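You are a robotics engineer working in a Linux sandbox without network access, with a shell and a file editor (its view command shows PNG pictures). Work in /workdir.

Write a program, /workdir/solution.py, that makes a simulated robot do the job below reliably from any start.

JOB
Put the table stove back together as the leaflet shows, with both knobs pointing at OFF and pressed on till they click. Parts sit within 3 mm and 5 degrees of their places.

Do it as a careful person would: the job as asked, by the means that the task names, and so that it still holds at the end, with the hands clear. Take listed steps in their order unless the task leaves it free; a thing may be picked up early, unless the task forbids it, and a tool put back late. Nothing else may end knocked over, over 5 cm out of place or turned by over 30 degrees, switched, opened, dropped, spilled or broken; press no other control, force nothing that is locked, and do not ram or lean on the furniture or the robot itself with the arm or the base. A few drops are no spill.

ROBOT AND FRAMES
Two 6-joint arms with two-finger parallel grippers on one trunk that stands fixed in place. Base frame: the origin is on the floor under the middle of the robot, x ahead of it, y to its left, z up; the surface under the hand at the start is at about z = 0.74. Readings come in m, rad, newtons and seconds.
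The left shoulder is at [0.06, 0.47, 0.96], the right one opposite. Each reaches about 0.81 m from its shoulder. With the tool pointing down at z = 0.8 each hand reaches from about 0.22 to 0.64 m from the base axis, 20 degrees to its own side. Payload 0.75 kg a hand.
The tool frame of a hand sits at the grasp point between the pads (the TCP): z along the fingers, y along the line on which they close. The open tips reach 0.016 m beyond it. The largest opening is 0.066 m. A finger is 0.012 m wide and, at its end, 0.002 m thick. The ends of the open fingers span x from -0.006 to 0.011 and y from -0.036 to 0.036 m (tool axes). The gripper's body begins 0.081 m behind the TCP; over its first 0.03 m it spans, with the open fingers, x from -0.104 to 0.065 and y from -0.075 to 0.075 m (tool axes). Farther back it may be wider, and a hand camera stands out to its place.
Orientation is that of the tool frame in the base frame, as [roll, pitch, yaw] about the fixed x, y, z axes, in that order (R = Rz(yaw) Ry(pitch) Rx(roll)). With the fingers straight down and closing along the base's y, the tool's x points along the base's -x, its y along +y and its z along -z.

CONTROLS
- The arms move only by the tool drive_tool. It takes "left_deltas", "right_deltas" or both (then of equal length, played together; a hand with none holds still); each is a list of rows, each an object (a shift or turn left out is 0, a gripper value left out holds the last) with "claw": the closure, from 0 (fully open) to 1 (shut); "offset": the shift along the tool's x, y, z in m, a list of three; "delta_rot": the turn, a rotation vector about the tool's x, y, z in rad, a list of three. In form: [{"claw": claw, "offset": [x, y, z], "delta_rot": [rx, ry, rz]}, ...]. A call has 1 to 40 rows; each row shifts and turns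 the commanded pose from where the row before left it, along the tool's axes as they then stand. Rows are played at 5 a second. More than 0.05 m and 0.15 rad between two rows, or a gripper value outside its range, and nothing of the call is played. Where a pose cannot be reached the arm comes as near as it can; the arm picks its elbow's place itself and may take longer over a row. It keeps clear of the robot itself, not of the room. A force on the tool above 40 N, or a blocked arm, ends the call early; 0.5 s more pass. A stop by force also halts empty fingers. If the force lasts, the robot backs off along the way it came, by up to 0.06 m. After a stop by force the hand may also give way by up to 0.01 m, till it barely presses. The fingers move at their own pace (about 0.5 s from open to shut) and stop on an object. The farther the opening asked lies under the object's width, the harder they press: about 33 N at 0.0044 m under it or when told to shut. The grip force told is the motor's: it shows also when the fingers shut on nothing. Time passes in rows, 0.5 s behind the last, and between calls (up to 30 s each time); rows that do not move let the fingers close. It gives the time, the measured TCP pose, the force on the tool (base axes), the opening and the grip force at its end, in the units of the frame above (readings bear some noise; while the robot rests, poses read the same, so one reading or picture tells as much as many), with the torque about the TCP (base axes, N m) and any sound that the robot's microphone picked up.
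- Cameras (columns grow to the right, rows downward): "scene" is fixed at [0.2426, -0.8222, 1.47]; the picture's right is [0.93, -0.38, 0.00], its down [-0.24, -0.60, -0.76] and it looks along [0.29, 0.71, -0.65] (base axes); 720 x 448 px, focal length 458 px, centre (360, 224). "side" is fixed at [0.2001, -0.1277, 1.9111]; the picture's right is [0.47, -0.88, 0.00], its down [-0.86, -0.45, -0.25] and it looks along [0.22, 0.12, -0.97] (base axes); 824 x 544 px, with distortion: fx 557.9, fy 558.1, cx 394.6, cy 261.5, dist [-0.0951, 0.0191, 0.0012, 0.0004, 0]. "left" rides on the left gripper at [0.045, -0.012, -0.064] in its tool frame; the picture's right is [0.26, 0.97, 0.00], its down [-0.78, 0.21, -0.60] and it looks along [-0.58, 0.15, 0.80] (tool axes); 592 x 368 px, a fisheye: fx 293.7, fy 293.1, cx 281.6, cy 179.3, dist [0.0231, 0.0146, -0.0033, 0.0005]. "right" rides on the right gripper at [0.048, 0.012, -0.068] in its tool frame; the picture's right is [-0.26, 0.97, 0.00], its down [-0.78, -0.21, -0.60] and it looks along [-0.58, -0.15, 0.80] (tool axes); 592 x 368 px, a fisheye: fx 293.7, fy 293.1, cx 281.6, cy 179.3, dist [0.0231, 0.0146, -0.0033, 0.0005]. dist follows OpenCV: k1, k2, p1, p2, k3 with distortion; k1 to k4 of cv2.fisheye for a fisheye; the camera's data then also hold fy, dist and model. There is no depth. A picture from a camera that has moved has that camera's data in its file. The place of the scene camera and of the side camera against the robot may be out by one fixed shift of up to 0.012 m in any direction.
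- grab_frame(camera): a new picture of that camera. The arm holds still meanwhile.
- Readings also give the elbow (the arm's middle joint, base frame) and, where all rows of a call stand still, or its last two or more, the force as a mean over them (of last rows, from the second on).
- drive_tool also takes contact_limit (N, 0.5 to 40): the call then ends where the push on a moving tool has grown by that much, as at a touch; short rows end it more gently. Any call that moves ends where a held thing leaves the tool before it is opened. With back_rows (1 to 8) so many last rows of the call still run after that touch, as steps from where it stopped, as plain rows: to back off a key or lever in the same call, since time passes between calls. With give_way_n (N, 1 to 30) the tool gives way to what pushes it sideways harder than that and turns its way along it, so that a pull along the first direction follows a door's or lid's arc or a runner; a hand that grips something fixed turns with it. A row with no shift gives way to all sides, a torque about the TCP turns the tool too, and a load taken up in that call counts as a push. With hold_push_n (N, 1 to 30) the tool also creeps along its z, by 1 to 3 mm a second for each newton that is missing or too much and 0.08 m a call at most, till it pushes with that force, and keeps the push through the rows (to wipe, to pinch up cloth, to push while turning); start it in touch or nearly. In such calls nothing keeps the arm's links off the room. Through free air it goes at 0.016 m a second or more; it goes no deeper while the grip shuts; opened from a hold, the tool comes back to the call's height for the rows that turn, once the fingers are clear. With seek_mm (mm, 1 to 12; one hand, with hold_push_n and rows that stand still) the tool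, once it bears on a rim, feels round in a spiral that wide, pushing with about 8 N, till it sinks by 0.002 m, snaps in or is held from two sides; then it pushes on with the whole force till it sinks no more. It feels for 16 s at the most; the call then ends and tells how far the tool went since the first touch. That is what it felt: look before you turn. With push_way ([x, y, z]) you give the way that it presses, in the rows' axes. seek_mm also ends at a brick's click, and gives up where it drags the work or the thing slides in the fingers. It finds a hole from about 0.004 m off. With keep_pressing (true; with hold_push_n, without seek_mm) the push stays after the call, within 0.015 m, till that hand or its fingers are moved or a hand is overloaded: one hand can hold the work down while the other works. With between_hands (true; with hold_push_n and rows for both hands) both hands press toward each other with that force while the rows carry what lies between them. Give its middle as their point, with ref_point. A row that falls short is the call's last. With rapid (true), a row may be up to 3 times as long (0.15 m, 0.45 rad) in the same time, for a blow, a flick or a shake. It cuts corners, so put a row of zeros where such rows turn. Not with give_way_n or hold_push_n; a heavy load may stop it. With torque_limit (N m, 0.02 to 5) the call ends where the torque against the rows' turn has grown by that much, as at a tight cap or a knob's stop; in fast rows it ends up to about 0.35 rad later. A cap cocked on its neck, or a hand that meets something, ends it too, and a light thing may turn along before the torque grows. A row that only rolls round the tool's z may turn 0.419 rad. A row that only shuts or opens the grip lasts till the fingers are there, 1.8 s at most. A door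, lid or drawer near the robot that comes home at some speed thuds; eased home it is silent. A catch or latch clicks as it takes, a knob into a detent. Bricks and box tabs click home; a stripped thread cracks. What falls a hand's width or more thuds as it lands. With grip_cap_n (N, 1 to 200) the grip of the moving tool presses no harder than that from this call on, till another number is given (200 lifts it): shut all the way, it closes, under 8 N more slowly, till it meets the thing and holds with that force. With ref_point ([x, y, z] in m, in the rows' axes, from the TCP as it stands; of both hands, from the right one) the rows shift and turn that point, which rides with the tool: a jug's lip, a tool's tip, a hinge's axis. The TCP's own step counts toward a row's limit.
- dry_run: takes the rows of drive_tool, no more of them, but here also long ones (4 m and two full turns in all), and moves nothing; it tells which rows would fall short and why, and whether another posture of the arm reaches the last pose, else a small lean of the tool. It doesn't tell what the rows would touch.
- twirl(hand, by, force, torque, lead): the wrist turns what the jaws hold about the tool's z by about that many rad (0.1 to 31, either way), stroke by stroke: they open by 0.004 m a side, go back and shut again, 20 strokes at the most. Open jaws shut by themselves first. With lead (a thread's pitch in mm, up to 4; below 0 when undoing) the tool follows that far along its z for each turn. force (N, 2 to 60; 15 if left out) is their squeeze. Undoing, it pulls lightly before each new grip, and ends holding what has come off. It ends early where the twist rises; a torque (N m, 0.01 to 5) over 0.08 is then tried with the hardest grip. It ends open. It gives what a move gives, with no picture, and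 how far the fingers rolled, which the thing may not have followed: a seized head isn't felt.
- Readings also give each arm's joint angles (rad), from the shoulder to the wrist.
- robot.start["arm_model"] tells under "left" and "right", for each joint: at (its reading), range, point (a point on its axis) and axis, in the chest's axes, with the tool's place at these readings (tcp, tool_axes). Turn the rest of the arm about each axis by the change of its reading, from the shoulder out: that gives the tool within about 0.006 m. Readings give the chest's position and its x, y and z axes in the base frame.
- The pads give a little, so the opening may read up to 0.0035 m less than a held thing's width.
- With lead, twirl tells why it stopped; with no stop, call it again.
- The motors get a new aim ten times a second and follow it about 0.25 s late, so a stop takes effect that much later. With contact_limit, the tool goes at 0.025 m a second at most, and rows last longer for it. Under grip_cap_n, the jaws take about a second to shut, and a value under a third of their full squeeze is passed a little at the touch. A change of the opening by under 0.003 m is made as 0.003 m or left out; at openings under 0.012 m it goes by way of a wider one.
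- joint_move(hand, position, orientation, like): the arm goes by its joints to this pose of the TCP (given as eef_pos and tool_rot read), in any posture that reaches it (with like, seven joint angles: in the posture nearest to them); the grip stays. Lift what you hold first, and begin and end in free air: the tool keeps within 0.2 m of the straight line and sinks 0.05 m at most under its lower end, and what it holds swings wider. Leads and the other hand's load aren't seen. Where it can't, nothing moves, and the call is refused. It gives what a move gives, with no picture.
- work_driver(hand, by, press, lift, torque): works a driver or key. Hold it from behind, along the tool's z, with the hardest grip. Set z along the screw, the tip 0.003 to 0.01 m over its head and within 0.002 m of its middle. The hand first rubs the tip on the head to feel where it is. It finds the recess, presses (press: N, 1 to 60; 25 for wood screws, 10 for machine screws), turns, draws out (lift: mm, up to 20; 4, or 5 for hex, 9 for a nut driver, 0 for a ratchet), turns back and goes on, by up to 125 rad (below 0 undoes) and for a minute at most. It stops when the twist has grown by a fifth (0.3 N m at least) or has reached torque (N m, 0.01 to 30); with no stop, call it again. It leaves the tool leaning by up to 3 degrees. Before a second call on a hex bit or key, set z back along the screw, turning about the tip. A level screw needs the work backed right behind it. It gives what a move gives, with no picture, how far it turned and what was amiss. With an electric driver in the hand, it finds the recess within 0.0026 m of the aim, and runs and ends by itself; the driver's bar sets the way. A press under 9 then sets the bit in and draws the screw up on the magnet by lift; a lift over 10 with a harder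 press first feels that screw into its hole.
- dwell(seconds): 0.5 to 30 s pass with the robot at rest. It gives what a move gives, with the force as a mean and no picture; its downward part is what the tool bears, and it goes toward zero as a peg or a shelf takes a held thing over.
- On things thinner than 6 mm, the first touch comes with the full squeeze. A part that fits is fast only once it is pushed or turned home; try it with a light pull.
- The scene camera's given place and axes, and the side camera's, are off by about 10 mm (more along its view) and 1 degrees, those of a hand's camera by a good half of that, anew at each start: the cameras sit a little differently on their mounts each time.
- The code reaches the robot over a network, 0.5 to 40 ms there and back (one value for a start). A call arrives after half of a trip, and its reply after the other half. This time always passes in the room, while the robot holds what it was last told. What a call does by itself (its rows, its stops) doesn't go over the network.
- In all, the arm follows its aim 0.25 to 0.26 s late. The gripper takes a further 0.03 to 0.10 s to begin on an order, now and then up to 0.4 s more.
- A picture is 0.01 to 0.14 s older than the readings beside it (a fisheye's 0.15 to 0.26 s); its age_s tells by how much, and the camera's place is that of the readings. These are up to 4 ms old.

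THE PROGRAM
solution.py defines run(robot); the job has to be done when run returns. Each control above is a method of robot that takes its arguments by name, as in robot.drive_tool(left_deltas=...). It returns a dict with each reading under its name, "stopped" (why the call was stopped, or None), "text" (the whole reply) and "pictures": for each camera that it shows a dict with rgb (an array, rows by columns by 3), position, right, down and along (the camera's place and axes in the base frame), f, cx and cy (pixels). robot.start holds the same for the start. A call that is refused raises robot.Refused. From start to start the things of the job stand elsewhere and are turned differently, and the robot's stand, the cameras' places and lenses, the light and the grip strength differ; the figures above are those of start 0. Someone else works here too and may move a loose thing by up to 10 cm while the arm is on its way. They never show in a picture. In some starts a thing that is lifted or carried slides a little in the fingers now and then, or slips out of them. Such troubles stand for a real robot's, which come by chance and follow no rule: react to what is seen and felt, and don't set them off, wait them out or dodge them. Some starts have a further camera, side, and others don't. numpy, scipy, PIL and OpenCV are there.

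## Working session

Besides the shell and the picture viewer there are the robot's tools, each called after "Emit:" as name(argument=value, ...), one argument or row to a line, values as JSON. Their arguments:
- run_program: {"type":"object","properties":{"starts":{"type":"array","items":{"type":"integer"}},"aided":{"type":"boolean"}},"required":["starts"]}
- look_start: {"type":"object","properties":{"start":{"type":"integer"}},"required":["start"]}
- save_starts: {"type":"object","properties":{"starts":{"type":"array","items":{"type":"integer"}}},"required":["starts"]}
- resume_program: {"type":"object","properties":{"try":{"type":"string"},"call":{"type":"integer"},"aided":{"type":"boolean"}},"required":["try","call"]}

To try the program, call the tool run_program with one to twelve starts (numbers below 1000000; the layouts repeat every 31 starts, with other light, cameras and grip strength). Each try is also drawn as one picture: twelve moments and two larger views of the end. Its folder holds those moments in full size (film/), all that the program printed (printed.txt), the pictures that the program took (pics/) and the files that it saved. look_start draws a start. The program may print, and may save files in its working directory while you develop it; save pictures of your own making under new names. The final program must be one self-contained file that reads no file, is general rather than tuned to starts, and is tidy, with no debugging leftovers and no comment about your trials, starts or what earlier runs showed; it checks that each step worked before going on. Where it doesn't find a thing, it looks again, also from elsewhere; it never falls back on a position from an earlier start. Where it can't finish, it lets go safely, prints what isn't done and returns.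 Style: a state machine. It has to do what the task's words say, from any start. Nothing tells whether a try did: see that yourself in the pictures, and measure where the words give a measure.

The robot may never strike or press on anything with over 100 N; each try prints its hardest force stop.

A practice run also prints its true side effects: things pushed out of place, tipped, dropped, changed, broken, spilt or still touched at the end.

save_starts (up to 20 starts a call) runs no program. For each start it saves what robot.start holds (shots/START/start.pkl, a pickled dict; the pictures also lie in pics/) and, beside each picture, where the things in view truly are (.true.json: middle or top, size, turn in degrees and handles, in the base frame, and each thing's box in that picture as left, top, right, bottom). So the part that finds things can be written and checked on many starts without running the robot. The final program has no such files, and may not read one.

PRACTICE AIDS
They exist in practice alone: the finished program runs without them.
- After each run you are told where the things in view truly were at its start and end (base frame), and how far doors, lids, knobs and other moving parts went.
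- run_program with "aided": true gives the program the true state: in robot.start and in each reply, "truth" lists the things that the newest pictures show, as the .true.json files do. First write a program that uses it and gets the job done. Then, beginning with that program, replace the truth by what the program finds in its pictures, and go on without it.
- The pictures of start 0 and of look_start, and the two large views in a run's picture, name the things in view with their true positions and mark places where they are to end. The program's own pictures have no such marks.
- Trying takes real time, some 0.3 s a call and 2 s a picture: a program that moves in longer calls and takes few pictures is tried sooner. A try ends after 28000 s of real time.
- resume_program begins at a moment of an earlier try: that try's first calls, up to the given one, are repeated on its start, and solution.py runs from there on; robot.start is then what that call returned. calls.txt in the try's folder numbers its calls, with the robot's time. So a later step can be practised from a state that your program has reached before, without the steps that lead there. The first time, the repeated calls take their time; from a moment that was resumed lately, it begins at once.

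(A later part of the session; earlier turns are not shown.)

Emit:
run_program(
  starts=[100,101,102,103,104,105,106,107,108,109,110,111],
  aided=false,
)

```text
start 100: the program ran to its end; ended at 810 s after 550 calls; force stops 0; side effects: none; picture: runs/034_start100/film.png
truly, at the start (base frame, m): table stove middle [0.56, 0.0, 0.782], turned -90.0 degrees; drip bowl middle [0.373, 0.369, 0.757], turned -53.0 degrees; pan support middle [0.653, 0.408, 0.766], turned -68.0 degrees; small burner middle [0.333, 0.182, 0.768], turned 83.0 degrees; small burner cap middle [0.341, 0.094, 0.755], turned -177.0 degrees; drip bowl middle [0.372, -0.435, 0.757], turned 6.0 degrees; pan support middle [0.598, -0.365, 0.767], turned -45.0 degrees; large burner middle [0.34, -0.206, 0.768], turned -3.0 degrees; large burner cap middle [0.418, -0.301, 0.755], turned -105.0 degrees; stove knob middle [0.365, 0.031, 0.762], turned -125.0 degrees; stove knob middle [0.365, -0.031, 0.762], turned -55.0 degrees; narrow white board middle [0.365, 0.0, 0.744], turned -90.0 degrees; long white board middle [0.501, 0.373, 0.744], turned -87.0 degrees; long grey board middle [0.51, -0.365, 0.744], turned -90.0 degrees
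truly, at the end (base frame, m): table stove middle [0.56, 0.0, 0.782], turned -90.0 degrees; drip bowl middle [0.586, 0.122, 0.8], turned 41.0 degrees; pan support middle [0.586, 0.124, 0.827], turned -135.0 degrees; small burner middle [0.586, 0.122, 0.805], turned 52.0 degrees; small burner cap middle [0.586, 0.122, 0.826], turned 175.0 degrees; drip bowl middle [0.585, -0.122, 0.8], turned 96.0 degrees; pan support middle [0.585, -0.122, 0.827], turned -45.0 degrees; large burner middle [0.586, -0.122, 0.805], turned 39.0 degrees; large burner cap middle [0.586, -0.122, 0.826], turned -46.0 degrees; stove knob middle [0.464, 0.033, 0.824], turned -91.0 degrees; stove knob middle [0.464, -0.033, 0.824], turned -90.0 degrees; white cake box right front ear middle [0.411, 0.649, 0.741], turned to -0.0 degrees (shut 90.0, open 0.0); long grey board middle [0.51, -0.365, 0.744], turned -90.0 degrees; long white board middle [0.501, 0.373, 0.744], turned -87.0 degrees; white cake box right side middle [0.518, 0.649, 0.741], turned to -0.0 degrees (shut 90.0, open 0.0); white cake box inner wall middle [0.358, 0.76, 0.741], turned to -0.0 degrees (shut 90.0, open 0.0)
truly, parts that move: white cake box right side turns from 90 (shut) to 0 (open) degrees: -0 at the start, -0 to -0 on the way, -0 at the end; white cake box right back ear turns from 90 (shut) to 0 (open) degrees: 0 at the start, 0 to 0 on the way, 0 at the end; white cake box right front ear turns from 90 (shut) to 0 (open) degrees: -0 at the start, -0 to -0 on the way, -0 at the end; white cake box inner wall turns from 90 (shut) to 0 (open) degrees: -0 at the start, -0 to -0 on the way, -0 at the end; white cake box right lid wing turns from 90 (shut) to 0 (open) degrees: 0 at the start, 0 to 0 on the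 way, 0 at the end

start 101: the program ran to its end; ended at 850 s after 582 calls; force stops 0; side effects: none; picture: runs/034_start101/film.png
truly, at the start (base frame, m): table stove middle [0.56, 0.0, 0.782], turned -90.0 degrees; drip bowl middle [0.372, 0.465, 0.757], turned -108.0 degrees; pan support middle [0.601, 0.399, 0.767], turned -46.0 degrees; small burner middle [0.333, 0.178, 0.768], turned -11.0 degrees; small burner cap middle [0.373, 0.098, 0.755], turned -73.0 degrees; drip bowl middle [0.362, -0.377, 0.757], turned -105.0 degrees; pan support middle [0.598, -0.365, 0.767], turned -45.0 degrees; large burner middle [0.378, -0.24, 0.765], turned 4.0 degrees; large burner cap middle [0.365, -0.09, 0.755], turned -90.0 degrees; stove knob middle [0.365, 0.031, 0.762], turned -125.0 degrees; stove knob middle [0.365, -0.031, 0.762], turned -55.0 degrees; narrow white board middle [0.365, 0.0, 0.744], turned -90.0 degrees; long grey board middle [0.51, -0.365, 0.744], turned -90.0 degrees; long white board middle [0.513, 0.401, 0.744], turned -91.0 degrees
truly, at the end (base frame, m): table stove middle [0.56, 0.0, 0.782], turned -90.0 degrees; drip bowl middle [0.585, 0.123, 0.8], turned -5.0 degrees; pan support middle [0.586, 0.122, 0.827], turned -45.0 degrees; small burner middle [0.586, 0.123, 0.805], turned 47.0 degrees; small burner cap middle [0.586, 0.123, 0.826], turned -73.0 degrees; drip bowl middle [0.586, -0.121, 0.8], turned -60.0 degrees; pan support middle [0.585, -0.122, 0.827], turned 45.0 degrees; large burner middle [0.586, -0.122, 0.805], turned 121.0 degrees; large burner cap middle [0.586, -0.122, 0.826], turned -101.0 degrees; stove knob middle [0.464, 0.033, 0.824], turned -90.0 degrees; stove knob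 middle [0.464, -0.033, 0.824], turned -90.0 degrees; white cake box right front ear middle [0.411, 0.649, 0.741], turned to -0.0 degrees (shut 90.0, open 0.0); long grey board middle [0.51, -0.365, 0.744], turned -90.0 degrees; long white board middle [0.513, 0.401, 0.744], turned -91.0 degrees; white cake box right side middle [0.518, 0.649, 0.741], turned to -0.0 degrees (shut 90.0, open 0.0); white cake box inner wall middle [0.358, 0.76, 0.741], turned to -0.0 degrees (shut 90.0, open 0.0)
truly, parts that move: white cake box right side turns from 90 (shut) to 0 (open) degrees: -0 at the start, -0 to -0 on the way, -0 at the end; white cake box right back ear turns from 90 (shut) to 0 (open) degrees: 0 at the start, 0 to 0 on the way, 0 at the end; white cake box right front ear turns from 90 (shut) to 0 (open) degrees: -0 at the start, -0 to -0 on the way, -0 at the end; white cake box inner wall turns from 90 (shut) to 0 (open) degrees: -0 at the start, -0 to -0 on the way, -0 at the end; white cake box front wall turns from 90 (shut) to 0 (open) degrees: -0 at the start, -0 to -0 on the way, -0 at the end; white cake box right lid wing turns from 90 (shut) to 0 (open) degrees: 0 at the start, 0 to 0 on the way, 0 at the end

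start 102: the program ran to its end; ended at 982 s after 584 calls; force stops 0; side effects: stove burner large on the floor; picture: runs/034_start102/film.png
truly, at the start (base frame, m): table stove middle [0.559, 0.003, 0.782], turned -90.0 degrees; drip bowl middle [0.407, 0.428, 0.757], turned 33.0 degrees; pan support middle [0.652, 0.49, 0.765], turned -128.0 degrees; small burner middle [0.321, 0.239, 0.76], turned 153.0 degrees; small burner cap middle [0.341, 0.13, 0.755], turned -150.0 degrees; drip bowl middle [0.41, -0.365, 0.757], turned -90.0 degrees; pan support middle [0.598, -0.365, 0.767], turned -45.0 degrees; large burner middle [0.365, -0.238, 0.76], turned -74.0 degrees; large burner cap middle [0.352, -0.087, 0.755], turned -93.0 degrees; stove knob middle [0.36, 0.034, 0.762], turned -128.0 degrees; stove knob middle [0.356, -0.028, 0.762], turned -58.0 degrees; narrow white board middle [0.358, 0.003, 0.744], turned -93.0 degrees
truly, at the end (base frame, m): table stove middle [0.559, 0.003, 0.782], turned -90.0 degrees; drip bowl middle [0.586, 0.125, 0.8], turned -95.0 degrees; pan support middle [0.652, 0.49, 0.765], turned -128.0 degrees; small burner middle [0.585, 0.125, 0.805], turned -73.0 degrees; small burner cap middle [0.341, 0.13, 0.755], turned -150.0 degrees; drip bowl middle [0.584, -0.118, 0.8], turned -125.0 degrees; pan support middle [0.598, -0.365, 0.767], turned -45.0 degrees; large burner middle [-0.767, -0.545, 0.023], turned 9.0 degrees; large burner cap middle [0.352, -0.087, 0.755], turned -93.0 degrees; stove knob middle [0.36, 0.034, 0.762], turned -128.0 degrees; stove knob middle [0.356, -0.028, 0.762], turned -58.0 degrees; white cake box right front ear middle [0.411, 0.649, 0.741], turned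 to -0.0 degrees (shut 90.0, open 0.0); long white board middle [0.533, 0.398, 0.744], turned -89.0 degrees; long grey board middle [0.51, -0.365, 0.744], turned -90.0 degrees; white cake box right side middle [0.518, 0.649, 0.741], turned to -0.0 degrees (shut 90.0, open 0.0); white cake box inner wall middle [0.358, 0.76, 0.741], turned to -0.0 degrees (shut 90.0, open 0.0)
truly, parts that move: white cake box right side turns from 90 (shut) to 0 (open) degrees: -0 at the start, -0 to -0 on the way, -0 at the end; white cake box right back ear turns from 90 (shut) to 0 (open) degrees: 0 at the start, 0 to 0 on the way, 0 at the end; white cake box right front ear turns from 90 (shut) to 0 (open) degrees: -0 at the start, -0 to -0 on the way, -0 at the end; white cake box inner wall turns from 90 (shut) to 0 (open) degrees: -0 at the start, -0 to -0 on the way, -0 at the end
right large burner: stopped in row 6 (right hand): the held thing left the tool; the commanded pose is now the measured one
not done: the right large burner is not in its place
not done: the left small cap is not in its place
not done: the right large cap is not in its place
not done: the left pan support is not in its place
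not done: the right pan support is not in its place
not done: the left knob is not in its place
not done: the right knob is not in its place

start 103: the program ran to its end; ended at 822 s after 562 calls; force stops 0; side effects: none; picture: runs/034_start103/film.png
truly, at the start (base frame, m): table stove middle [0.66, -0.1, 0.782], turned -90.0 degrees; drip bowl middle [0.528, 0.289, 0.757], turned -88.0 degrees; pan support middle [0.742, 0.374, 0.766], turned 74.0 degrees; small burner middle [0.43, 0.135, 0.76], turned 89.0 degrees; small burner cap middle [0.431, 0.02, 0.755], turned 116.0 degrees; drip bowl middle [0.478, -0.535, 0.757], turned -6.0 degrees; pan support middle [0.698, -0.465, 0.767], turned -45.0 degrees; large burner middle [0.453, -0.301, 0.768], turned -45.0 degrees; large burner cap middle [0.519, -0.402, 0.755], turned -9.0 degrees; stove knob middle [0.465, -0.069, 0.762], turned -125.0 degrees; stove knob middle [0.465, -0.131, 0.762], turned -55.0 degrees; narrow white board middle [0.465, -0.1, 0.744], turned -90.0 degrees; long white board middle [0.628, 0.292, 0.744], turned -88.0 degrees
truly, at the end (base frame, m): table stove middle [0.66, -0.1, 0.782], turned -90.0 degrees; drip bowl middle [0.686, 0.022, 0.8], turned -29.0 degrees; pan support middle [0.687, 0.021, 0.827], turned 45.0 degrees; small burner middle [0.686, 0.022, 0.805], turned 150.0 degrees; small burner cap middle [0.686, 0.022, 0.826], turned 166.0 degrees; drip bowl middle [0.686, -0.222, 0.8], turned 97.0 degrees; pan support middle [0.686, -0.222, 0.827], turned 45.0 degrees; large burner middle [0.686, -0.222, 0.805], turned 59.0 degrees; large burner cap middle [0.686, -0.222, 0.826], turned -80.0 degrees; stove knob middle [0.564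, -0.067, 0.824], turned -89.0 degrees; stove knob middle [0.564, -0.133, 0.824], turned -89.0 degrees; white cake box right front ear middle [0.511, 0.549, 0.741], turned to -0.0 degrees (shut 90.0, open 0.0); white cake box inner wall middle [0.458, 0.66, 0.741], turned to -0.0 degrees (shut 90.0, open 0.0); white cake box wall top middle [0.485, 0.66, 0.741], turned to -0.0 degrees (shut 90.0, open 0.0); white cake box front wall middle [0.513, 0.66, 0.741], turned to -0.0 degrees (shut 90.0, open 0.0); long grey board middle [0.61, -0.465, 0.744], turned -90.0 degrees
truly, parts that move: white cake box right side turns from 90 (shut) to 0 (open) degrees: -0 at the start, -0 to -0 on the way, -0 at the end; white cake box right front ear turns from 90 (shut) to 0 (open) degrees: -0 at the start, -0 to -0 on the way, -0 at the end; white cake box inner wall turns from 90 (shut) to 0 (open) degrees: -0 at the start, -0 to -0 on the way, -0 at the end; white cake box wall top turns from 90 (shut) to 0 (open) degrees: -0 at the start, -0 to -0 on the way, -0 at the end; white cake box front wall turns from 90 (shut) to 0 (open) degrees: -0 at the start, -0 to -0 on the way, -0 at the end; white cake box right back ear turns from 90 (shut) to 0 (open) degrees: 0 at the start, 0 to 0 on the way, 0 at the end; white cake box right lid wing turns from 90 (shut) to 0 (open) degrees: 0 at the start, 0 to 0 on the way, 0 at the end
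left pan support: out of reach
left pan support: out of reach

start 104: the program ran to its end; ended at 998 s after 689 calls; force stops 0; side effects: none; picture: runs/034_start104/film.png
truly, at the start (base frame, m): table stove middle [0.56, 0.0, 0.782], turned -90.0 degrees; drip bowl middle [0.395, 0.447, 0.757], turned -103.0 degrees; pan support middle [0.627, 0.474, 0.767], turned -108.0 degrees; small burner middle [0.342, 0.253, 0.76], turned -131.0 degrees; small burner cap middle [0.366, 0.097, 0.755], turned -91.0 degrees; drip bowl middle [0.359, -0.413, 0.757], turned -108.0 degrees; pan support middle [0.598, -0.365, 0.767], turned -45.0 degrees; large burner middle [0.354, -0.195, 0.768], turned 50.0 degrees; large burner cap middle [0.364, -0.083, 0.755], turned -91.0 degrees; stove knob middle [0.366, 0.038, 0.762], turned -126.0 degrees; stove knob middle [0.365, -0.024, 0.762], turned -56.0 degrees; narrow white board middle [0.365, 0.007, 0.744], turned -91.0 degrees; long grey board middle [0.51, -0.365, 0.744], turned -90.0 degrees
truly, at the end (base frame, m): table stove middle [0.56, 0.0, 0.782], turned -90.0 degrees; drip bowl middle [0.586, 0.123, 0.8], turned 146.0 degrees; pan support middle [0.585, 0.122, 0.827], turned -134.0 degrees; small burner middle [0.586, 0.122, 0.805], turned 45.0 degrees; small burner cap middle [0.586, 0.122, 0.826], turned -71.0 degrees; drip bowl middle [0.587, -0.121, 0.8], turned 154.0 degrees; pan support middle [0.585, -0.122, 0.827], turned -45.0 degrees; large burner middle [0.586, -0.122, 0.805], turned -3.0 degrees; large burner cap middle [0.587, -0.122, 0.826], turned -101.0 degrees; stove knob middle [0.464, 0.033, 0.824], turned -90.0 degrees; stove knob middle [0.464, -0.033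, 0.824], turned -90.0 degrees; white cake box right front ear middle [0.411, 0.649, 0.741], turned to -0.0 degrees (shut 90.0, open 0.0); long grey board middle [0.51, -0.365, 0.744], turned -90.0 degrees; long white board middle [0.526, 0.403, 0.744], turned -93.0 degrees; white cake box right side middle [0.518, 0.649, 0.741], turned to -0.0 degrees (shut 90.0, open 0.0); white cake box inner wall middle [0.358, 0.76, 0.741], turned to -0.0 degrees (shut 90.0, open 0.0)
truly, parts that move: white cake box right side turns from 90 (shut) to 0 (open) degrees: -0 at the start, -0 to -0 on the way, -0 at the end; white cake box right back ear turns from 90 (shut) to 0 (open) degrees: 0 at the start, 0 to 0 on the way, 0 at the end; white cake box right front ear turns from 90 (shut) to 0 (open) degrees: -0 at the start, -0 to -0 on the way, -0 at the end; white cake box inner wall turns from 90 (shut) to 0 (open) degrees: -0 at the start, -0 to -0 on the way, -0 at the end; white cake box right lid wing turns from 90 (shut) to 0 (open) degrees: 0 at the start, 0 to 0 on the way, 0 at the end

start 105: the program ran to its end; ended at 885 s after 608 calls; force stops 0; side effects: none; picture: runs/034_start105/film.png
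truly, at the start (base frame, m): table stove middle [0.56, 0.0, 0.782], turned -90.0 degrees; drip bowl middle [0.445, 0.376, 0.757], turned -88.0 degrees; pan support middle [0.704, 0.411, 0.766], turned 47.0 degrees; small burner middle [0.381, 0.194, 0.768], turned 92.0 degrees; small burner cap middle [0.376, 0.105, 0.755], turned 163.0 degrees; drip bowl middle [0.364, -0.346, 0.757], turned 106.0 degrees; pan support middle [0.598, -0.365, 0.767], turned -45.0 degrees; large burner middle [0.365, -0.2, 0.768], turned 22.0 degrees; large burner cap middle [0.365, -0.09, 0.755], turned -90.0 degrees; stove knob middle [0.365, 0.031, 0.762], turned -125.0 degrees; stove knob middle [0.365, -0.031, 0.762], turned -55.0 degrees; narrow white board middle [0.365, 0.0, 0.744], turned -90.0 degrees; long white board middle [0.545, 0.379, 0.744], turned -88.0 degrees; long grey board middle [0.51, -0.365, 0.744], turned -90.0 degrees
truly, at the end (base frame, m): table stove middle [0.56, 0.0, 0.782], turned -90.0 degrees; drip bowl middle [0.586, 0.122, 0.8], turned -65.0 degrees; pan support middle [0.587, 0.122, 0.827], turned 45.0 degrees; small burner middle [0.586, 0.122, 0.805], turned 66.0 degrees; small burner cap middle [0.587, 0.122, 0.833], turned 176.0 degrees; drip bowl middle [0.585, -0.12, 0.8], turned 10.0 degrees; pan support middle [0.585, -0.122, 0.827], turned -45.0 degrees; large burner middle [0.586, -0.122, 0.805], turned -28.0 degrees; large burner cap middle [0.586, -0.122, 0.826], turned -110.0 degrees; stove knob middle [0.464, 0.033, 0.824], turned -90.0 degrees; stove knob middle [0.464, -0.033, 0.824], turned -90.0 degrees; white cake box right front ear middle [0.411, 0.65, 0.741], turned to -0.0 degrees (shut 90.0, open 0.0); long grey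 board middle [0.511, -0.365, 0.744], turned -90.0 degrees; long white board middle [0.545, 0.379, 0.744], turned -88.0 degrees; white cake box right side middle [0.518, 0.65, 0.741], turned to -0.0 degrees (shut 90.0, open 0.0); white cake box inner wall middle [0.358, 0.76, 0.741], turned to -0.0 degrees (shut 90.0, open 0.0)
truly, parts that move: white cake box right side turns from 90 (shut) to 0 (open) degrees: -0 at the start, -0 to -0 on the way, -0 at the end; white cake box right front ear turns from 90 (shut) to 0 (open) degrees: -0 at the start, -0 to -0 on the way, -0 at the end; white cake box inner wall turns from 90 (shut) to 0 (open) degrees: -0 at the start, -0 to -0 on the way, -0 at the end; white cake box right back ear turns from 90 (shut) to 0 (open) degrees: 0 at the start, 0 to 0 on the way, 0 at the end; white cake box right lid wing turns from 90 (shut) to 0 (open) degrees: 0 at the start, 0 to 0 on the way, 0 at the end; white cake box back wall turns from 90 (shut) to 0 (open) degrees: 0 at the start, 0 to 0 on the way, 0 at the end
left small cap: stopped in row 5 (left hand): the held thing left the tool; the commanded pose is now the measured one
left knob: out of reach

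start 106: the program ran to its end; ended at 879 s after 598 calls; force stops 0; side effects: none; picture: runs/034_start106/film.png
truly, at the start (base frame, m): table stove middle [0.56, 0.0, 0.782], turned -90.0 degrees; drip bowl middle [0.402, 0.391, 0.757], turned -83.0 degrees; pan support middle [0.607, 0.478, 0.767], turned -78.0 degrees; small burner middle [0.358, 0.215, 0.768], turned -6.0 degrees; small burner cap middle [0.355, 0.096, 0.755], turned -91.0 degrees; drip bowl middle [0.371, -0.377, 0.757], turned 97.0 degrees; pan support middle [0.598, -0.365, 0.767], turned -45.0 degrees; large burner middle [0.338, -0.187, 0.768], turned 170.0 degrees; large burner cap middle [0.353, -0.084, 0.755], turned -91.0 degrees; stove knob middle [0.354, 0.037, 0.762], turned -126.0 degrees; stove knob middle [0.354, -0.025, 0.762], turned -56.0 degrees; narrow white board middle [0.354, 0.006, 0.744], turned -91.0 degrees; long white board middle [0.501, 0.404, 0.744], turned -83.0 degrees; long grey board middle [0.51, -0.365, 0.744], turned -90.0 degrees
truly, at the end (base frame, m): table stove middle [0.56, 0.0, 0.782], turned -90.0 degrees; drip bowl middle [0.586, 0.121, 0.8], turned -35.0 degrees; pan support middle [0.586, 0.122, 0.827], turned -135.0 degrees; small burner middle [0.586, 0.122, 0.805], turned 53.0 degrees; small burner cap middle [0.586, 0.122, 0.826], turned -71.0 degrees; drip bowl middle [0.586, -0.122, 0.8], turned 65.0 degrees; pan support middle [0.584, -0.122, 0.827], turned -44.0 degrees; large burner middle [0.587, -0.122, 0.805], turned 108.0 degrees; large burner cap middle [0.586, -0.122, 0.826], turned -130.0 degrees; stove knob middle [0.464, 0.033, 0.824], turned -90.0 degrees; stove knob middle [0.464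, -0.033, 0.824], turned -89.0 degrees; long white board middle [0.501, 0.404, 0.744], turned -83.0 degrees; white cake box right front ear middle [0.411, 0.649, 0.741], turned to -0.0 degrees (shut 90.0, open 0.0); long grey board middle [0.51, -0.365, 0.744], turned -90.0 degrees; white cake box right side middle [0.518, 0.649, 0.741], turned to -0.0 degrees (shut 90.0, open 0.0); white cake box inner wall middle [0.358, 0.76, 0.741], turned to -0.0 degrees (shut 90.0, open 0.0)
truly, parts that move: white cake box right side turns from 90 (shut) to 0 (open) degrees: -0 at the start, -0 to -0 on the way, -0 at the end; white cake box right back ear turns from 90 (shut) to 0 (open) degrees: 0 at the start, 0 to 0 on the way, 0 at the end; white cake box right front ear turns from 90 (shut) to 0 (open) degrees: -0 at the start, -0 to -0 on the way, -0 at the end; white cake box inner wall turns from 90 (shut) to 0 (open) degrees: -0 at the start, -0 to -0 on the way, -0 at the end; white cake box front wall turns from 90 (shut) to 0 (open) degrees: -0 at the start, -0 to -0 on the way, -0 at the end; white cake box right lid wing turns from 90 (shut) to 0 (open) degrees: 0 at the start, 0 to 0 on the way, 0 at the end

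start 107: the program ran to its end; ended at 914 s after 583 calls; force stops 0; side effects: none; picture: runs/034_start107/film.png
truly, at the start (base frame, m): table stove middle [0.56, 0.0, 0.782], turned -90.0 degrees; drip bowl middle [0.407, 0.466, 0.757], turned -77.0 degrees; pan support middle [0.687, 0.432, 0.765], turned -146.0 degrees; small burner middle [0.32, 0.227, 0.76], turned -83.0 degrees; small burner cap middle [0.333, 0.138, 0.755], turned -143.0 degrees; drip bowl middle [0.41, -0.365, 0.757], turned -90.0 degrees; pan support middle [0.598, -0.365, 0.767], turned -45.0 degrees; large burner middle [0.352, -0.246, 0.766], turned -161.0 degrees; large burner cap middle [0.365, -0.09, 0.755], turned -90.0 degrees; stove knob middle [0.365, 0.031, 0.762], turned -125.0 degrees; stove knob middle [0.365, -0.031, 0.762], turned -55.0 degrees; narrow white board middle [0.365, 0.0, 0.744], turned -90.0 degrees; long grey board middle [0.51, -0.365, 0.744], turned -90.0 degrees; long white board middle [0.536, 0.383, 0.744], turned -88.0 degrees
truly, at the end (base frame, m): table stove middle [0.56, 0.0, 0.782], turned -90.0 degrees; drip bowl middle [0.585, 0.121, 0.8], turned 16.0 degrees; pan support middle [0.585, 0.121, 0.827], turned 135.0 degrees; small burner middle [0.586, 0.122, 0.805], turned 35.0 degrees; small burner cap middle [0.586, 0.122, 0.826], turned 178.0 degrees; drip bowl middle [0.586, -0.122, 0.8], turned -115.0 degrees; pan support middle [0.586, -0.123, 0.827], turned -47.0 degrees; large burner middle [0.586, -0.122, 0.805], turned -4.0 degrees; large burner cap middle [0.586, -0.122, 0.826], turned -100.0 degrees; stove knob middle [0.464, 0.033, 0.824], turned -90.0 degrees; stove knob middle [0.464, -0.033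, 0.824], turned -90.0 degrees; white cake box right front ear middle [0.411, 0.649, 0.741], turned to -0.0 degrees (shut 90.0, open 0.0); long grey board middle [0.51, -0.365, 0.744], turned -90.0 degrees; long white board middle [0.536, 0.383, 0.744], turned -88.0 degrees; white cake box right side middle [0.518, 0.649, 0.741], turned to -0.0 degrees (shut 90.0, open 0.0); white cake box inner wall middle [0.358, 0.76, 0.741], turned to -0.0 degrees (shut 90.0, open 0.0)
truly, parts that move: white cake box right side turns from 90 (shut) to 0 (open) degrees: -0 at the start, -0 to -0 on the way, -0 at the end; white cake box right back ear turns from 90 (shut) to 0 (open) degrees: 0 at the start, 0 to 0 on the way, 0 at the end; white cake box right front ear turns from 90 (shut) to 0 (open) degrees: -0 at the start, -0 to -0 on the way, -0 at the end; white cake box inner wall turns from 90 (shut) to 0 (open) degrees: -0 at the start, -0 to -0 on the way, -0 at the end; white cake box right lid wing turns from 90 (shut) to 0 (open) degrees: 0 at the start, 0 to 0 on the way, 0 at the end

start 108: the program ran to its end; ended at 901 s after 604 calls; force stops 0; side effects: none; picture: runs/034_start108/film.png
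truly, at the start (base frame, m): table stove middle [0.61, 0.05, 0.782], turned -90.0 degrees; drip bowl middle [0.463, 0.431, 0.757], turned -81.0 degrees; pan support middle [0.648, 0.462, 0.767], turned -36.0 degrees; small burner middle [0.355, 0.292, 0.76], turned -160.0 degrees; small burner cap middle [0.414, 0.134, 0.755], turned -89.0 degrees; drip bowl middle [0.46, -0.315, 0.757], turned -90.0 degrees; pan support middle [0.648, -0.315, 0.767], turned -45.0 degrees; large burner middle [0.406, -0.141, 0.768], turned 119.0 degrees; large burner cap middle [0.417, -0.046, 0.755], turned -89.0 degrees; stove knob middle [0.415, 0.075, 0.762], turned -124.0 degrees; stove knob middle [0.416, 0.013, 0.762], turned -54.0 degrees; narrow white board middle [0.415, 0.044, 0.744], turned -89.0 degrees; long grey board middle [0.56, -0.315, 0.744], turned -90.0 degrees; long white board middle [0.561, 0.447, 0.744], turned -81.0 degrees
truly, at the end (base frame, m): table stove middle [0.61, 0.05, 0.782], turned -90.0 degrees; drip bowl middle [0.635, 0.173, 0.8], turned -56.0 degrees; pan support middle [0.636, 0.172, 0.827], turned -44.0 degrees; small burner middle [0.636, 0.172, 0.805], turned 136.0 degrees; small burner cap middle [0.635, 0.173, 0.826], turned -79.0 degrees; drip bowl middle [0.635, -0.071, 0.8], turned -56.0 degrees; pan support middle [0.637, -0.072, 0.827], turned -45.0 degrees; large burner middle [0.636, -0.072, 0.805], turned -163.0 degrees; large burner cap middle [0.636, -0.071, 0.826], turned -124.0 degrees; stove knob middle [0.514, 0.083, 0.824], turned -90.0 degrees; stove knob middle [0.514, 0.017, 0.824], turned -90.0 degrees; long white board middle [0.561, 0.447, 0.744], turned -81.0 degrees; white cake box right front ear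 middle [0.461, 0.699, 0.741], turned to -0.0 degrees (shut 90.0, open 0.0); long grey board middle [0.56, -0.315, 0.744], turned -90.0 degrees
truly, parts that move: white cake box right side turns from 90 (shut) to 0 (open) degrees: -0 at the start, -0 to -0 on the way, -0 at the end; white cake box right back ear turns from 90 (shut) to 0 (open) degrees: 0 at the start, 0 to 0 on the way, 0 at the end; white cake box right front ear turns from 90 (shut) to 0 (open) degrees: -0 at the start, -0 to -0 on the way, -0 at the end; white cake box inner wall turns from 90 (shut) to 0 (open) degrees: -0 at the start, -0 to -0 on the way, -0 at the end; white cake box wall top turns from 90 (shut) to 0 (open) degrees: -0 at the start, -0 to -0 on the way, -0 at the end; white cake box right lid wing turns from 90 (shut) to 0 (open) degrees: 0 at the start, 0 to 0 on the way, 0 at the end; white cake box front wall turns from 90 (shut) to 0 (open) degrees: -0 at the start, -0 to -0 on the way, -0 at the end
right large cap: stopped in row 5 (right hand): the held thing left the tool; the commanded pose is now the measured one

start 109: the program ran to its end; ended at 813 s after 574 calls; force stops 0; side effects: none; picture: runs/034_start109/film.png
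truly, at the start (base frame, m): table stove middle [0.51, 0.06, 0.782], turned -90.0 degrees; drip bowl middle [0.337, 0.441, 0.757], turned 164.0 degrees; pan support middle [0.609, 0.478, 0.766], turned 175.0 degrees; small burner middle [0.313, 0.259, 0.768], turned -153.0 degrees; small burner cap middle [0.293, 0.182, 0.755], turned 28.0 degrees; drip bowl middle [0.343, -0.296, 0.757], turned -91.0 degrees; pan support middle [0.53, -0.283, 0.767], turned -92.0 degrees; large burner middle [0.296, -0.135, 0.768], turned -35.0 degrees; large burner cap middle [0.309, -0.034, 0.755], turned -89.0 degrees; stove knob middle [0.307, 0.087, 0.762], turned -124.0 degrees; stove knob middle [0.308, 0.025, 0.762], turned -54.0 degrees; narrow white board middle [0.307, 0.056, 0.744], turned -89.0 degrees; long grey board middle [0.443, -0.298, 0.744], turned -91.0 degrees; long white board middle [0.482, 0.426, 0.744], turned -93.0 degrees
truly, at the end (base frame, m): table stove middle [0.51, 0.06, 0.782], turned -90.0 degrees; drip bowl middle [0.535, 0.181, 0.8], turned -95.0 degrees; pan support middle [0.534, 0.182, 0.827], turned 135.0 degrees; small burner middle [0.535, 0.182, 0.805], turned -114.0 degrees; small burner cap middle [0.536, 0.182, 0.826], turned 57.0 degrees; drip bowl middle [0.536, -0.061, 0.8], turned -136.0 degrees; pan support middle [0.536, -0.063, 0.827], turned -44.0 degrees; large burner middle [0.536, -0.062, 0.805], turned 5.0 degrees; large burner cap middle [0.536, -0.062, 0.826], turned -120.0 degrees; stove knob middle [0.414, 0.092, 0.824], turned -90.0 degrees; stove knob middle [0.414, 0.026, 0.824], turned -89.0 degrees; long white board middle [0.482, 0.426, 0.744], turned -93.0 degrees; long grey board middle [0.443, -0.298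, 0.744], turned -91.0 degrees; white cake box right front ear middle [0.361, 0.699, 0.741], turned to -0.0 degrees (shut 90.0, open 0.0); folded orange t-shirt middle [0.605, -0.525, 0.771], turned -89.0 degrees; white cake box right side middle [0.468, 0.699, 0.741], turned to -0.0 degrees (shut 90.0, open 0.0)
truly, parts that move: white cake box right side turns from 90 (shut) to 0 (open) degrees: -0 at the start, -0 to -0 on the way, -0 at the end; white cake box right back ear turns from 90 (shut) to 0 (open) degrees: 0 at the start, 0 to 0 on the way, 0 at the end; white cake box right front ear turns from 90 (shut) to 0 (open) degrees: -0 at the start, -0 to -0 on the way, -0 at the end; white cake box inner wall turns from 90 (shut) to 0 (open) degrees: -0 at the start, -0 to -0 on the way, -0 at the end; white cake box right lid wing turns from 90 (shut) to 0 (open) degrees: 0 at the start, 0 to 0 on the way, 0 at the end

start 110: the program ran to its end; ended at 839 s after 583 calls; force stops 0; side effects: none; picture: runs/034_start110/film.png
truly, at the start (base frame, m): table stove middle [0.556, -0.048, 0.782], turned -91.0 degrees; drip bowl middle [0.389, 0.34, 0.757], turned -74.0 degrees; pan support middle [0.647, 0.365, 0.767], turned -69.0 degrees; small burner middle [0.311, 0.17, 0.764], turned 24.0 degrees; small burner cap middle [0.373, 0.055, 0.755], turned 99.0 degrees; drip bowl middle [0.41, -0.415, 0.757], turned -90.0 degrees; pan support middle [0.598, -0.415, 0.767], turned -45.0 degrees; large burner middle [0.333, -0.22, 0.768], turned -13.0 degrees; large burner cap middle [0.365, -0.14, 0.755], turned -90.0 degrees; stove knob middle [0.365, -0.019, 0.762], turned -125.0 degrees; stove knob middle [0.365,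 -0.081, 0.762], turned -55.0 degrees; narrow white board middle [0.365, -0.05, 0.744], turned -90.0 degrees; long white board middle [0.532, 0.345, 0.744], turned -86.0 degrees
truly, at the end (base frame, m): table stove middle [0.556, -0.048, 0.782], turned -91.0 degrees; drip bowl middle [0.584, 0.076, 0.8], turned 33.0 degrees; pan support middle [0.583, 0.075, 0.827], turned -136.0 degrees; small burner middle [0.584, 0.074, 0.805], turned 131.0 degrees; small burner cap middle [0.584, 0.074, 0.826], turned 78.0 degrees; drip bowl middle [0.58, -0.169, 0.8], turned -116.0 degrees; pan support middle [0.58, -0.169, 0.827], turned -47.0 degrees; large burner middle [0.58, -0.17, 0.805], turned -55.0 degrees; large burner cap middle [0.579, -0.17, 0.826], turned -103.0 degrees; stove knob middle [0.461, -0.013, 0.824], turned -91.0 degrees; stove knob middle [0.46, -0.079, 0.824], turned -91.0 degrees; white cake box right front ear middle [0.411, 0.6, 0.741], turned to -0.0 degrees (shut 90.0, open 0.0); long grey board middle [0.51, -0.415, 0.744], turned -90.0 degrees; white cake box inner wall middle [0.358, 0.71, 0.741], turned to -0.0 degrees (shut 90.0, open 0.0); white cake box wall top middle [0.385, 0.71, 0.741], turned to -0.0 degrees (shut 90.0, open 0.0); white cake box right side middle [0.518, 0.6, 0.741], turned to -0.0 degrees (shut 90.0, open 0.0)
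truly, parts that move: white cake box right side turns from 90 (shut) to 0 (open) degrees: -0 at the start, -0 to -0 on the way, -0 at the end; white cake box right back ear turns from 90 (shut) to 0 (open) degrees: 0 at the start, 0 to 0 on the way, 0 at the end; white cake box right front ear turns from 90 (shut) to 0 (open) degrees: -0 at the start, -0 to -0 on the way, -0 at the end; white cake box inner wall turns from 90 (shut) to 0 (open) degrees: -0 at the start, -0 to -0 on the way, -0 at the end; white cake box wall top turns from 90 (shut) to 0 (open) degrees: -0 at the start, -0 to -0 on the way, -0 at the end; white cake box right lid wing turns from 90 (shut) to 0 (open) degrees: 0 at the start, 0 to 0 on the way, 0 at the end

start 111: the program ran to its end; ended at 865 s after 576 calls; force stops 0; side effects: none; picture: runs/034_start111/film.png
truly, at the start (base frame, m): table stove middle [0.61, -0.05, 0.782], turned -90.0 degrees; drip bowl middle [0.442, 0.383, 0.757], turned 134.0 degrees; pan support middle [0.72, 0.423, 0.765], turned -84.0 degrees; small burner middle [0.378, 0.155, 0.768], turned 159.0 degrees; small burner cap middle [0.394, 0.046, 0.755], turned -91.0 degrees; drip bowl middle [0.416, -0.503, 0.757], turned -94.0 degrees; pan support middle [0.648, -0.415, 0.767], turned -45.0 degrees; large burner middle [0.39, -0.28, 0.76], turned 64.0 degrees; large burner cap middle [0.392, -0.134, 0.755], turned -91.0 degrees; stove knob middle [0.393, -0.013, 0.762], turned -126.0 degrees; stove knob middle [0.393, -0.075, 0.762], turned -56.0 degrees; narrow white board middle [0.393, -0.044, 0.744], turned -91.0 degrees; long grey board middle [0.56, -0.415, 0.744], turned -90.0 degrees
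truly, at the end (base frame, m): table stove middle [0.61, -0.05, 0.782], turned -90.0 degrees; drip bowl middle [0.637, 0.071, 0.8], turned 79.0 degrees; pan support middle [0.636, 0.072, 0.827], turned -135.0 degrees; small burner middle [0.636, 0.072, 0.805], turned 72.0 degrees; small burner cap middle [0.636, 0.072, 0.826], turned -40.0 degrees; drip bowl middle [0.636, -0.172, 0.8], turned 164.0 degrees; pan support middle [0.635, -0.172, 0.827], turned -45.0 degrees; large burner middle [0.636, -0.172, 0.805], turned -175.0 degrees; large burner cap middle [0.636, -0.171, 0.826], turned -140.0 degrees; stove knob middle [0.514, -0.017, 0.824], turned -92.0 degrees; stove knob middle [0.514, -0.083, 0.824], turned -90.0 degrees; white cake box right front ear middle [0.461, 0.599, 0.741], turned to -0.0 degrees (shut 90.0, open 0.0); long grey board middle [0.56, -0.415, 0.744], turned -90.0 degrees; white cake box inner wall middle [0.408, 0.71, 0.741], turned to -0.0 degrees (shut 90.0, open 0.0); white cake box wall top middle [0.435, 0.71, 0.741], turned to -0.0 degrees (shut 90.0, open 0.0); white cake box front wall middle [0.463, 0.71, 0.741], turned to -0.0 degrees (shut 90.0, open 0.0)
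truly, parts that move: white cake box right side turns from 90 (shut) to 0 (open) degrees: -0 at the start, -0 to -0 on the way, -0 at the end; white cake box right back ear turns from 90 (shut) to 0 (open) degrees: 0 at the start, 0 to 0 on the way, 0 at the end; white cake box right front ear turns from 90 (shut) to 0 (open) degrees: -0 at the start, -0 to -0 on the way, -0 at the end; white cake box inner wall turns from 90 (shut) to 0 (open) degrees: -0 at the start, -0 to -0 on the way, -0 at the end; white cake box wall top turns from 90 (shut) to 0 (open) degrees: -0 at the start, -0 to -0 on the way, -0 at the end; white cake box front wall turns from 90 (shut) to 0 (open) degrees: -0 at the start, -0 to -0 on the way, -0 at the end; white cake box right lid wing turns from 90 (shut) to 0 (open) degrees: 0 at the start, 0 to 0 on the way, 0 at the end
```

View /workdir/runs/034_start105/film.png

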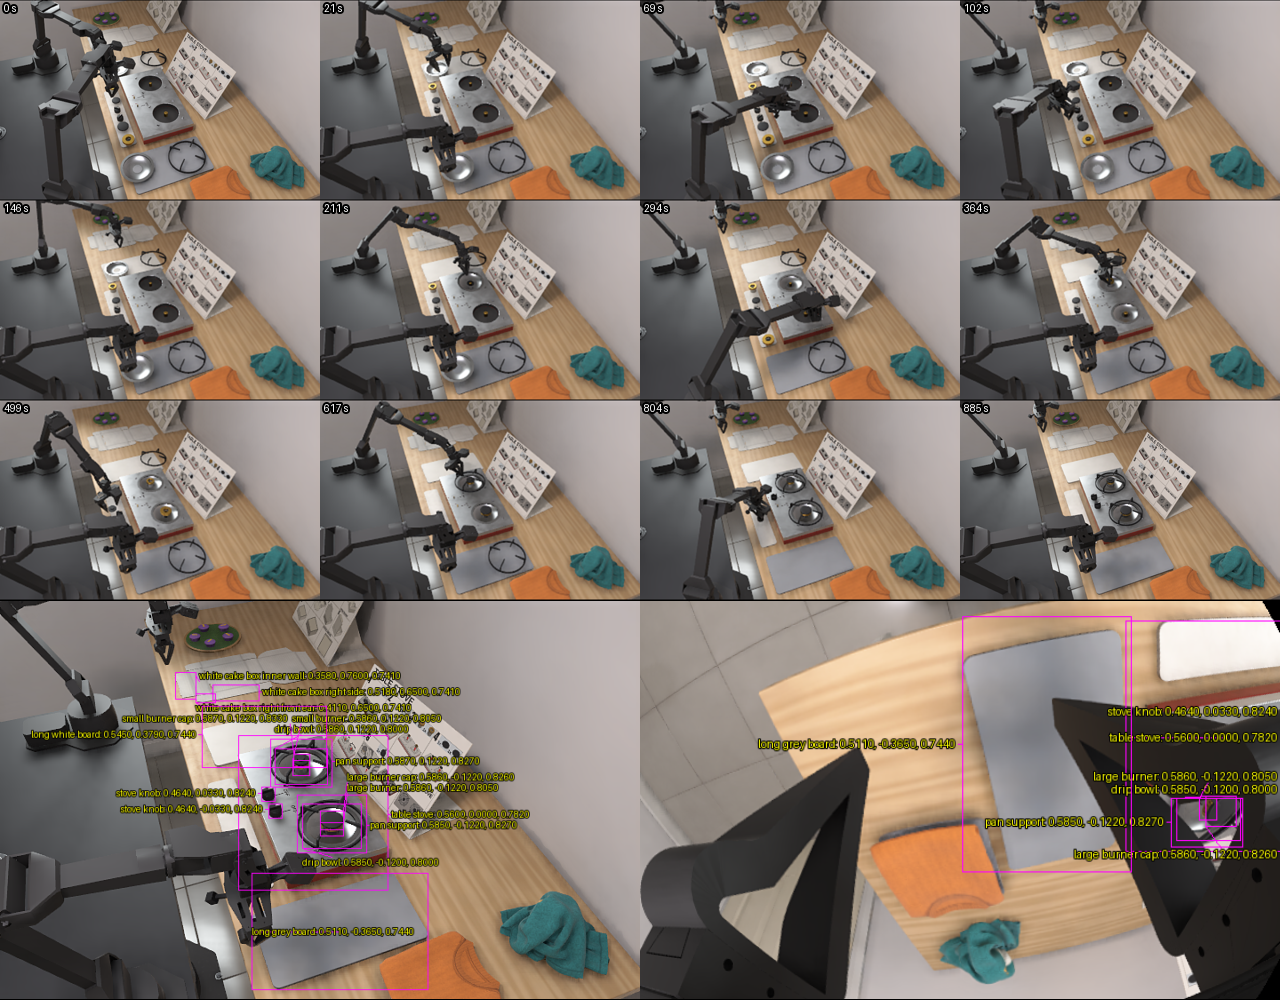

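```bash
cd /workdir/runs; ls 034_start102 034_start102/pics | head -120 | tr '\n' ' '; echo; head -c 1500 034_start102/calls.txt; echo; grep -n -i "left the tool\|thud\|stopped" 034_start102/calls.txt 034_start105/calls.txt 034_start108/calls.txt | cut -c1-400
```

```text
034_start102: calls.txt film film.png pics printed.txt solution.py  034_start102/pics: 000_left.json 000_left.png 000_right.json 000_right.png 000_scene.json 000_scene.png 000_side.json 000_side.png 009_left.json 009_left.png 016_left.json 016_left.png 022_left.json 022_left.png 028_left.json 028_left.png 034_left.json 034_left.png 043_right.json 043_right.png 049_right.json 049_right.png 055_right.json 055_right.png 061_right.json 061_right.png 067_right.json 067_right.png 072_right.json 072_right.png 077_right.json 077_right.png 081_right.json 081_right.png 086_right.json 086_right.png 091_right.json 091_right.png 098_left.json 098_left.png 102_left.json 102_left.png 107_left.json 107_left.png 111_left.json 111_left.png 116_left.json 116_left.png 122_left.json 122_left.png 132_left.json 132_left.png 139_left.json 139_left.png 153_left.json 153_left.png 158_left.json 158_left.png 166_right.json 166_right.png 174_right.json 174_right.png 180_right.json 180_right.png 194_right.json 194_right.png 200_right.json 200_right.png 208_left.json 208_left.png 217_left.json 217_left.png 224_left.json 224_left.png 242_left.json 242_left.png 250_right.json 250_right.png 266_right.json 266_right.png 270_right.json 270_right.png 276_right.json 276_right.png 281_right.json 281_right.png 289_left.json 289_left.png 293_left.json 293_left.png 301_right.json 301_right.png 305_right.json 305_right.png 309_right.json 309_right.png 313_right.json 313_right.png 318_right.json 318_right.png 322_right.json 322_right.png 326_right.json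 326_right.png 334_left.json 334_left.png 338_left.json 338_left.png 342_left.json 342_left.png 346_left.json 
1 5.6 s drive_tool
2 9.8 s drive_tool
3 10.7 s drive_tool
4 12.8 s drive_tool
5 13.7 s drive_tool
6 14.7 s dwell
7 14.7 s grab_frame
8 16.3 s drive_tool
9 19.4 s drive_tool
10 20.3 s drive_tool
11 21.3 s dwell
12 21.3 s grab_frame
13 22.6 s drive_tool
14 27.8 s drive_tool
15 28.7 s drive_tool
16 29.7 s dwell
17 29.7 s grab_frame
18 31.0 s drive_tool
19 38.0 s drive_tool
20 38.9 s drive_tool
21 39.9 s dwell
22 39.9 s grab_frame
23 40.9 s drive_tool
24 47.1 s drive_tool
25 48.0 s drive_tool
26 49.0 s dwell
27 49.0 s grab_frame
28 50.8 s drive_tool
29 55.3 s drive_tool
30 56.2 s drive_tool
31 60.8 s drive_tool
32 61.7 s drive_tool
33 62.7 s dwell
34 62.7 s grab_frame
35 64.2 s drive_tool
36 67.4 s drive_tool
37 68.3 s drive_tool
38 69.3 s dwell
39 69.4 s grab_frame
40 70.7 s drive_tool
41 75.6 s drive_tool
42 76.5 s drive_tool
43 77.5 s dwell
44 77.6 s grab_frame
45 78.9 s drive_tool
46 85.8 s drive_tool
47 86.7 s drive_tool
48 87.8 s dwell
49 87.8 s grab_frame
50 88.9 s drive_tool
51 95.0 s drive_tool
52 96.0 s drive_tool
53 97.0 s dwell
54 97.0 s grab_frame
55 99.8 s drive_tool
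56 100.8 s drive_tool
57 101.8 s dwell
58 101.8 s grab_frame
59 104.4 s drive_tool
60 105.3 s drive_tool
61 106.3 s dwell
62 106.3 s grab_frame
63 108.7 s drive_tool
64 109.6 s drive_tool
65 110.6 s dwell
66 110.6 s grab_frame
67 112.6 s drive_tool
68 113.5 s drive_tool
69 114.5 s dwell
70 114.5 s grab_frame
71 116.9 s drive_tool
72 117.8 s drive_tool
73 118.8 s dwell
74 118.8 s grab_frame
75 121.6 s dr
```

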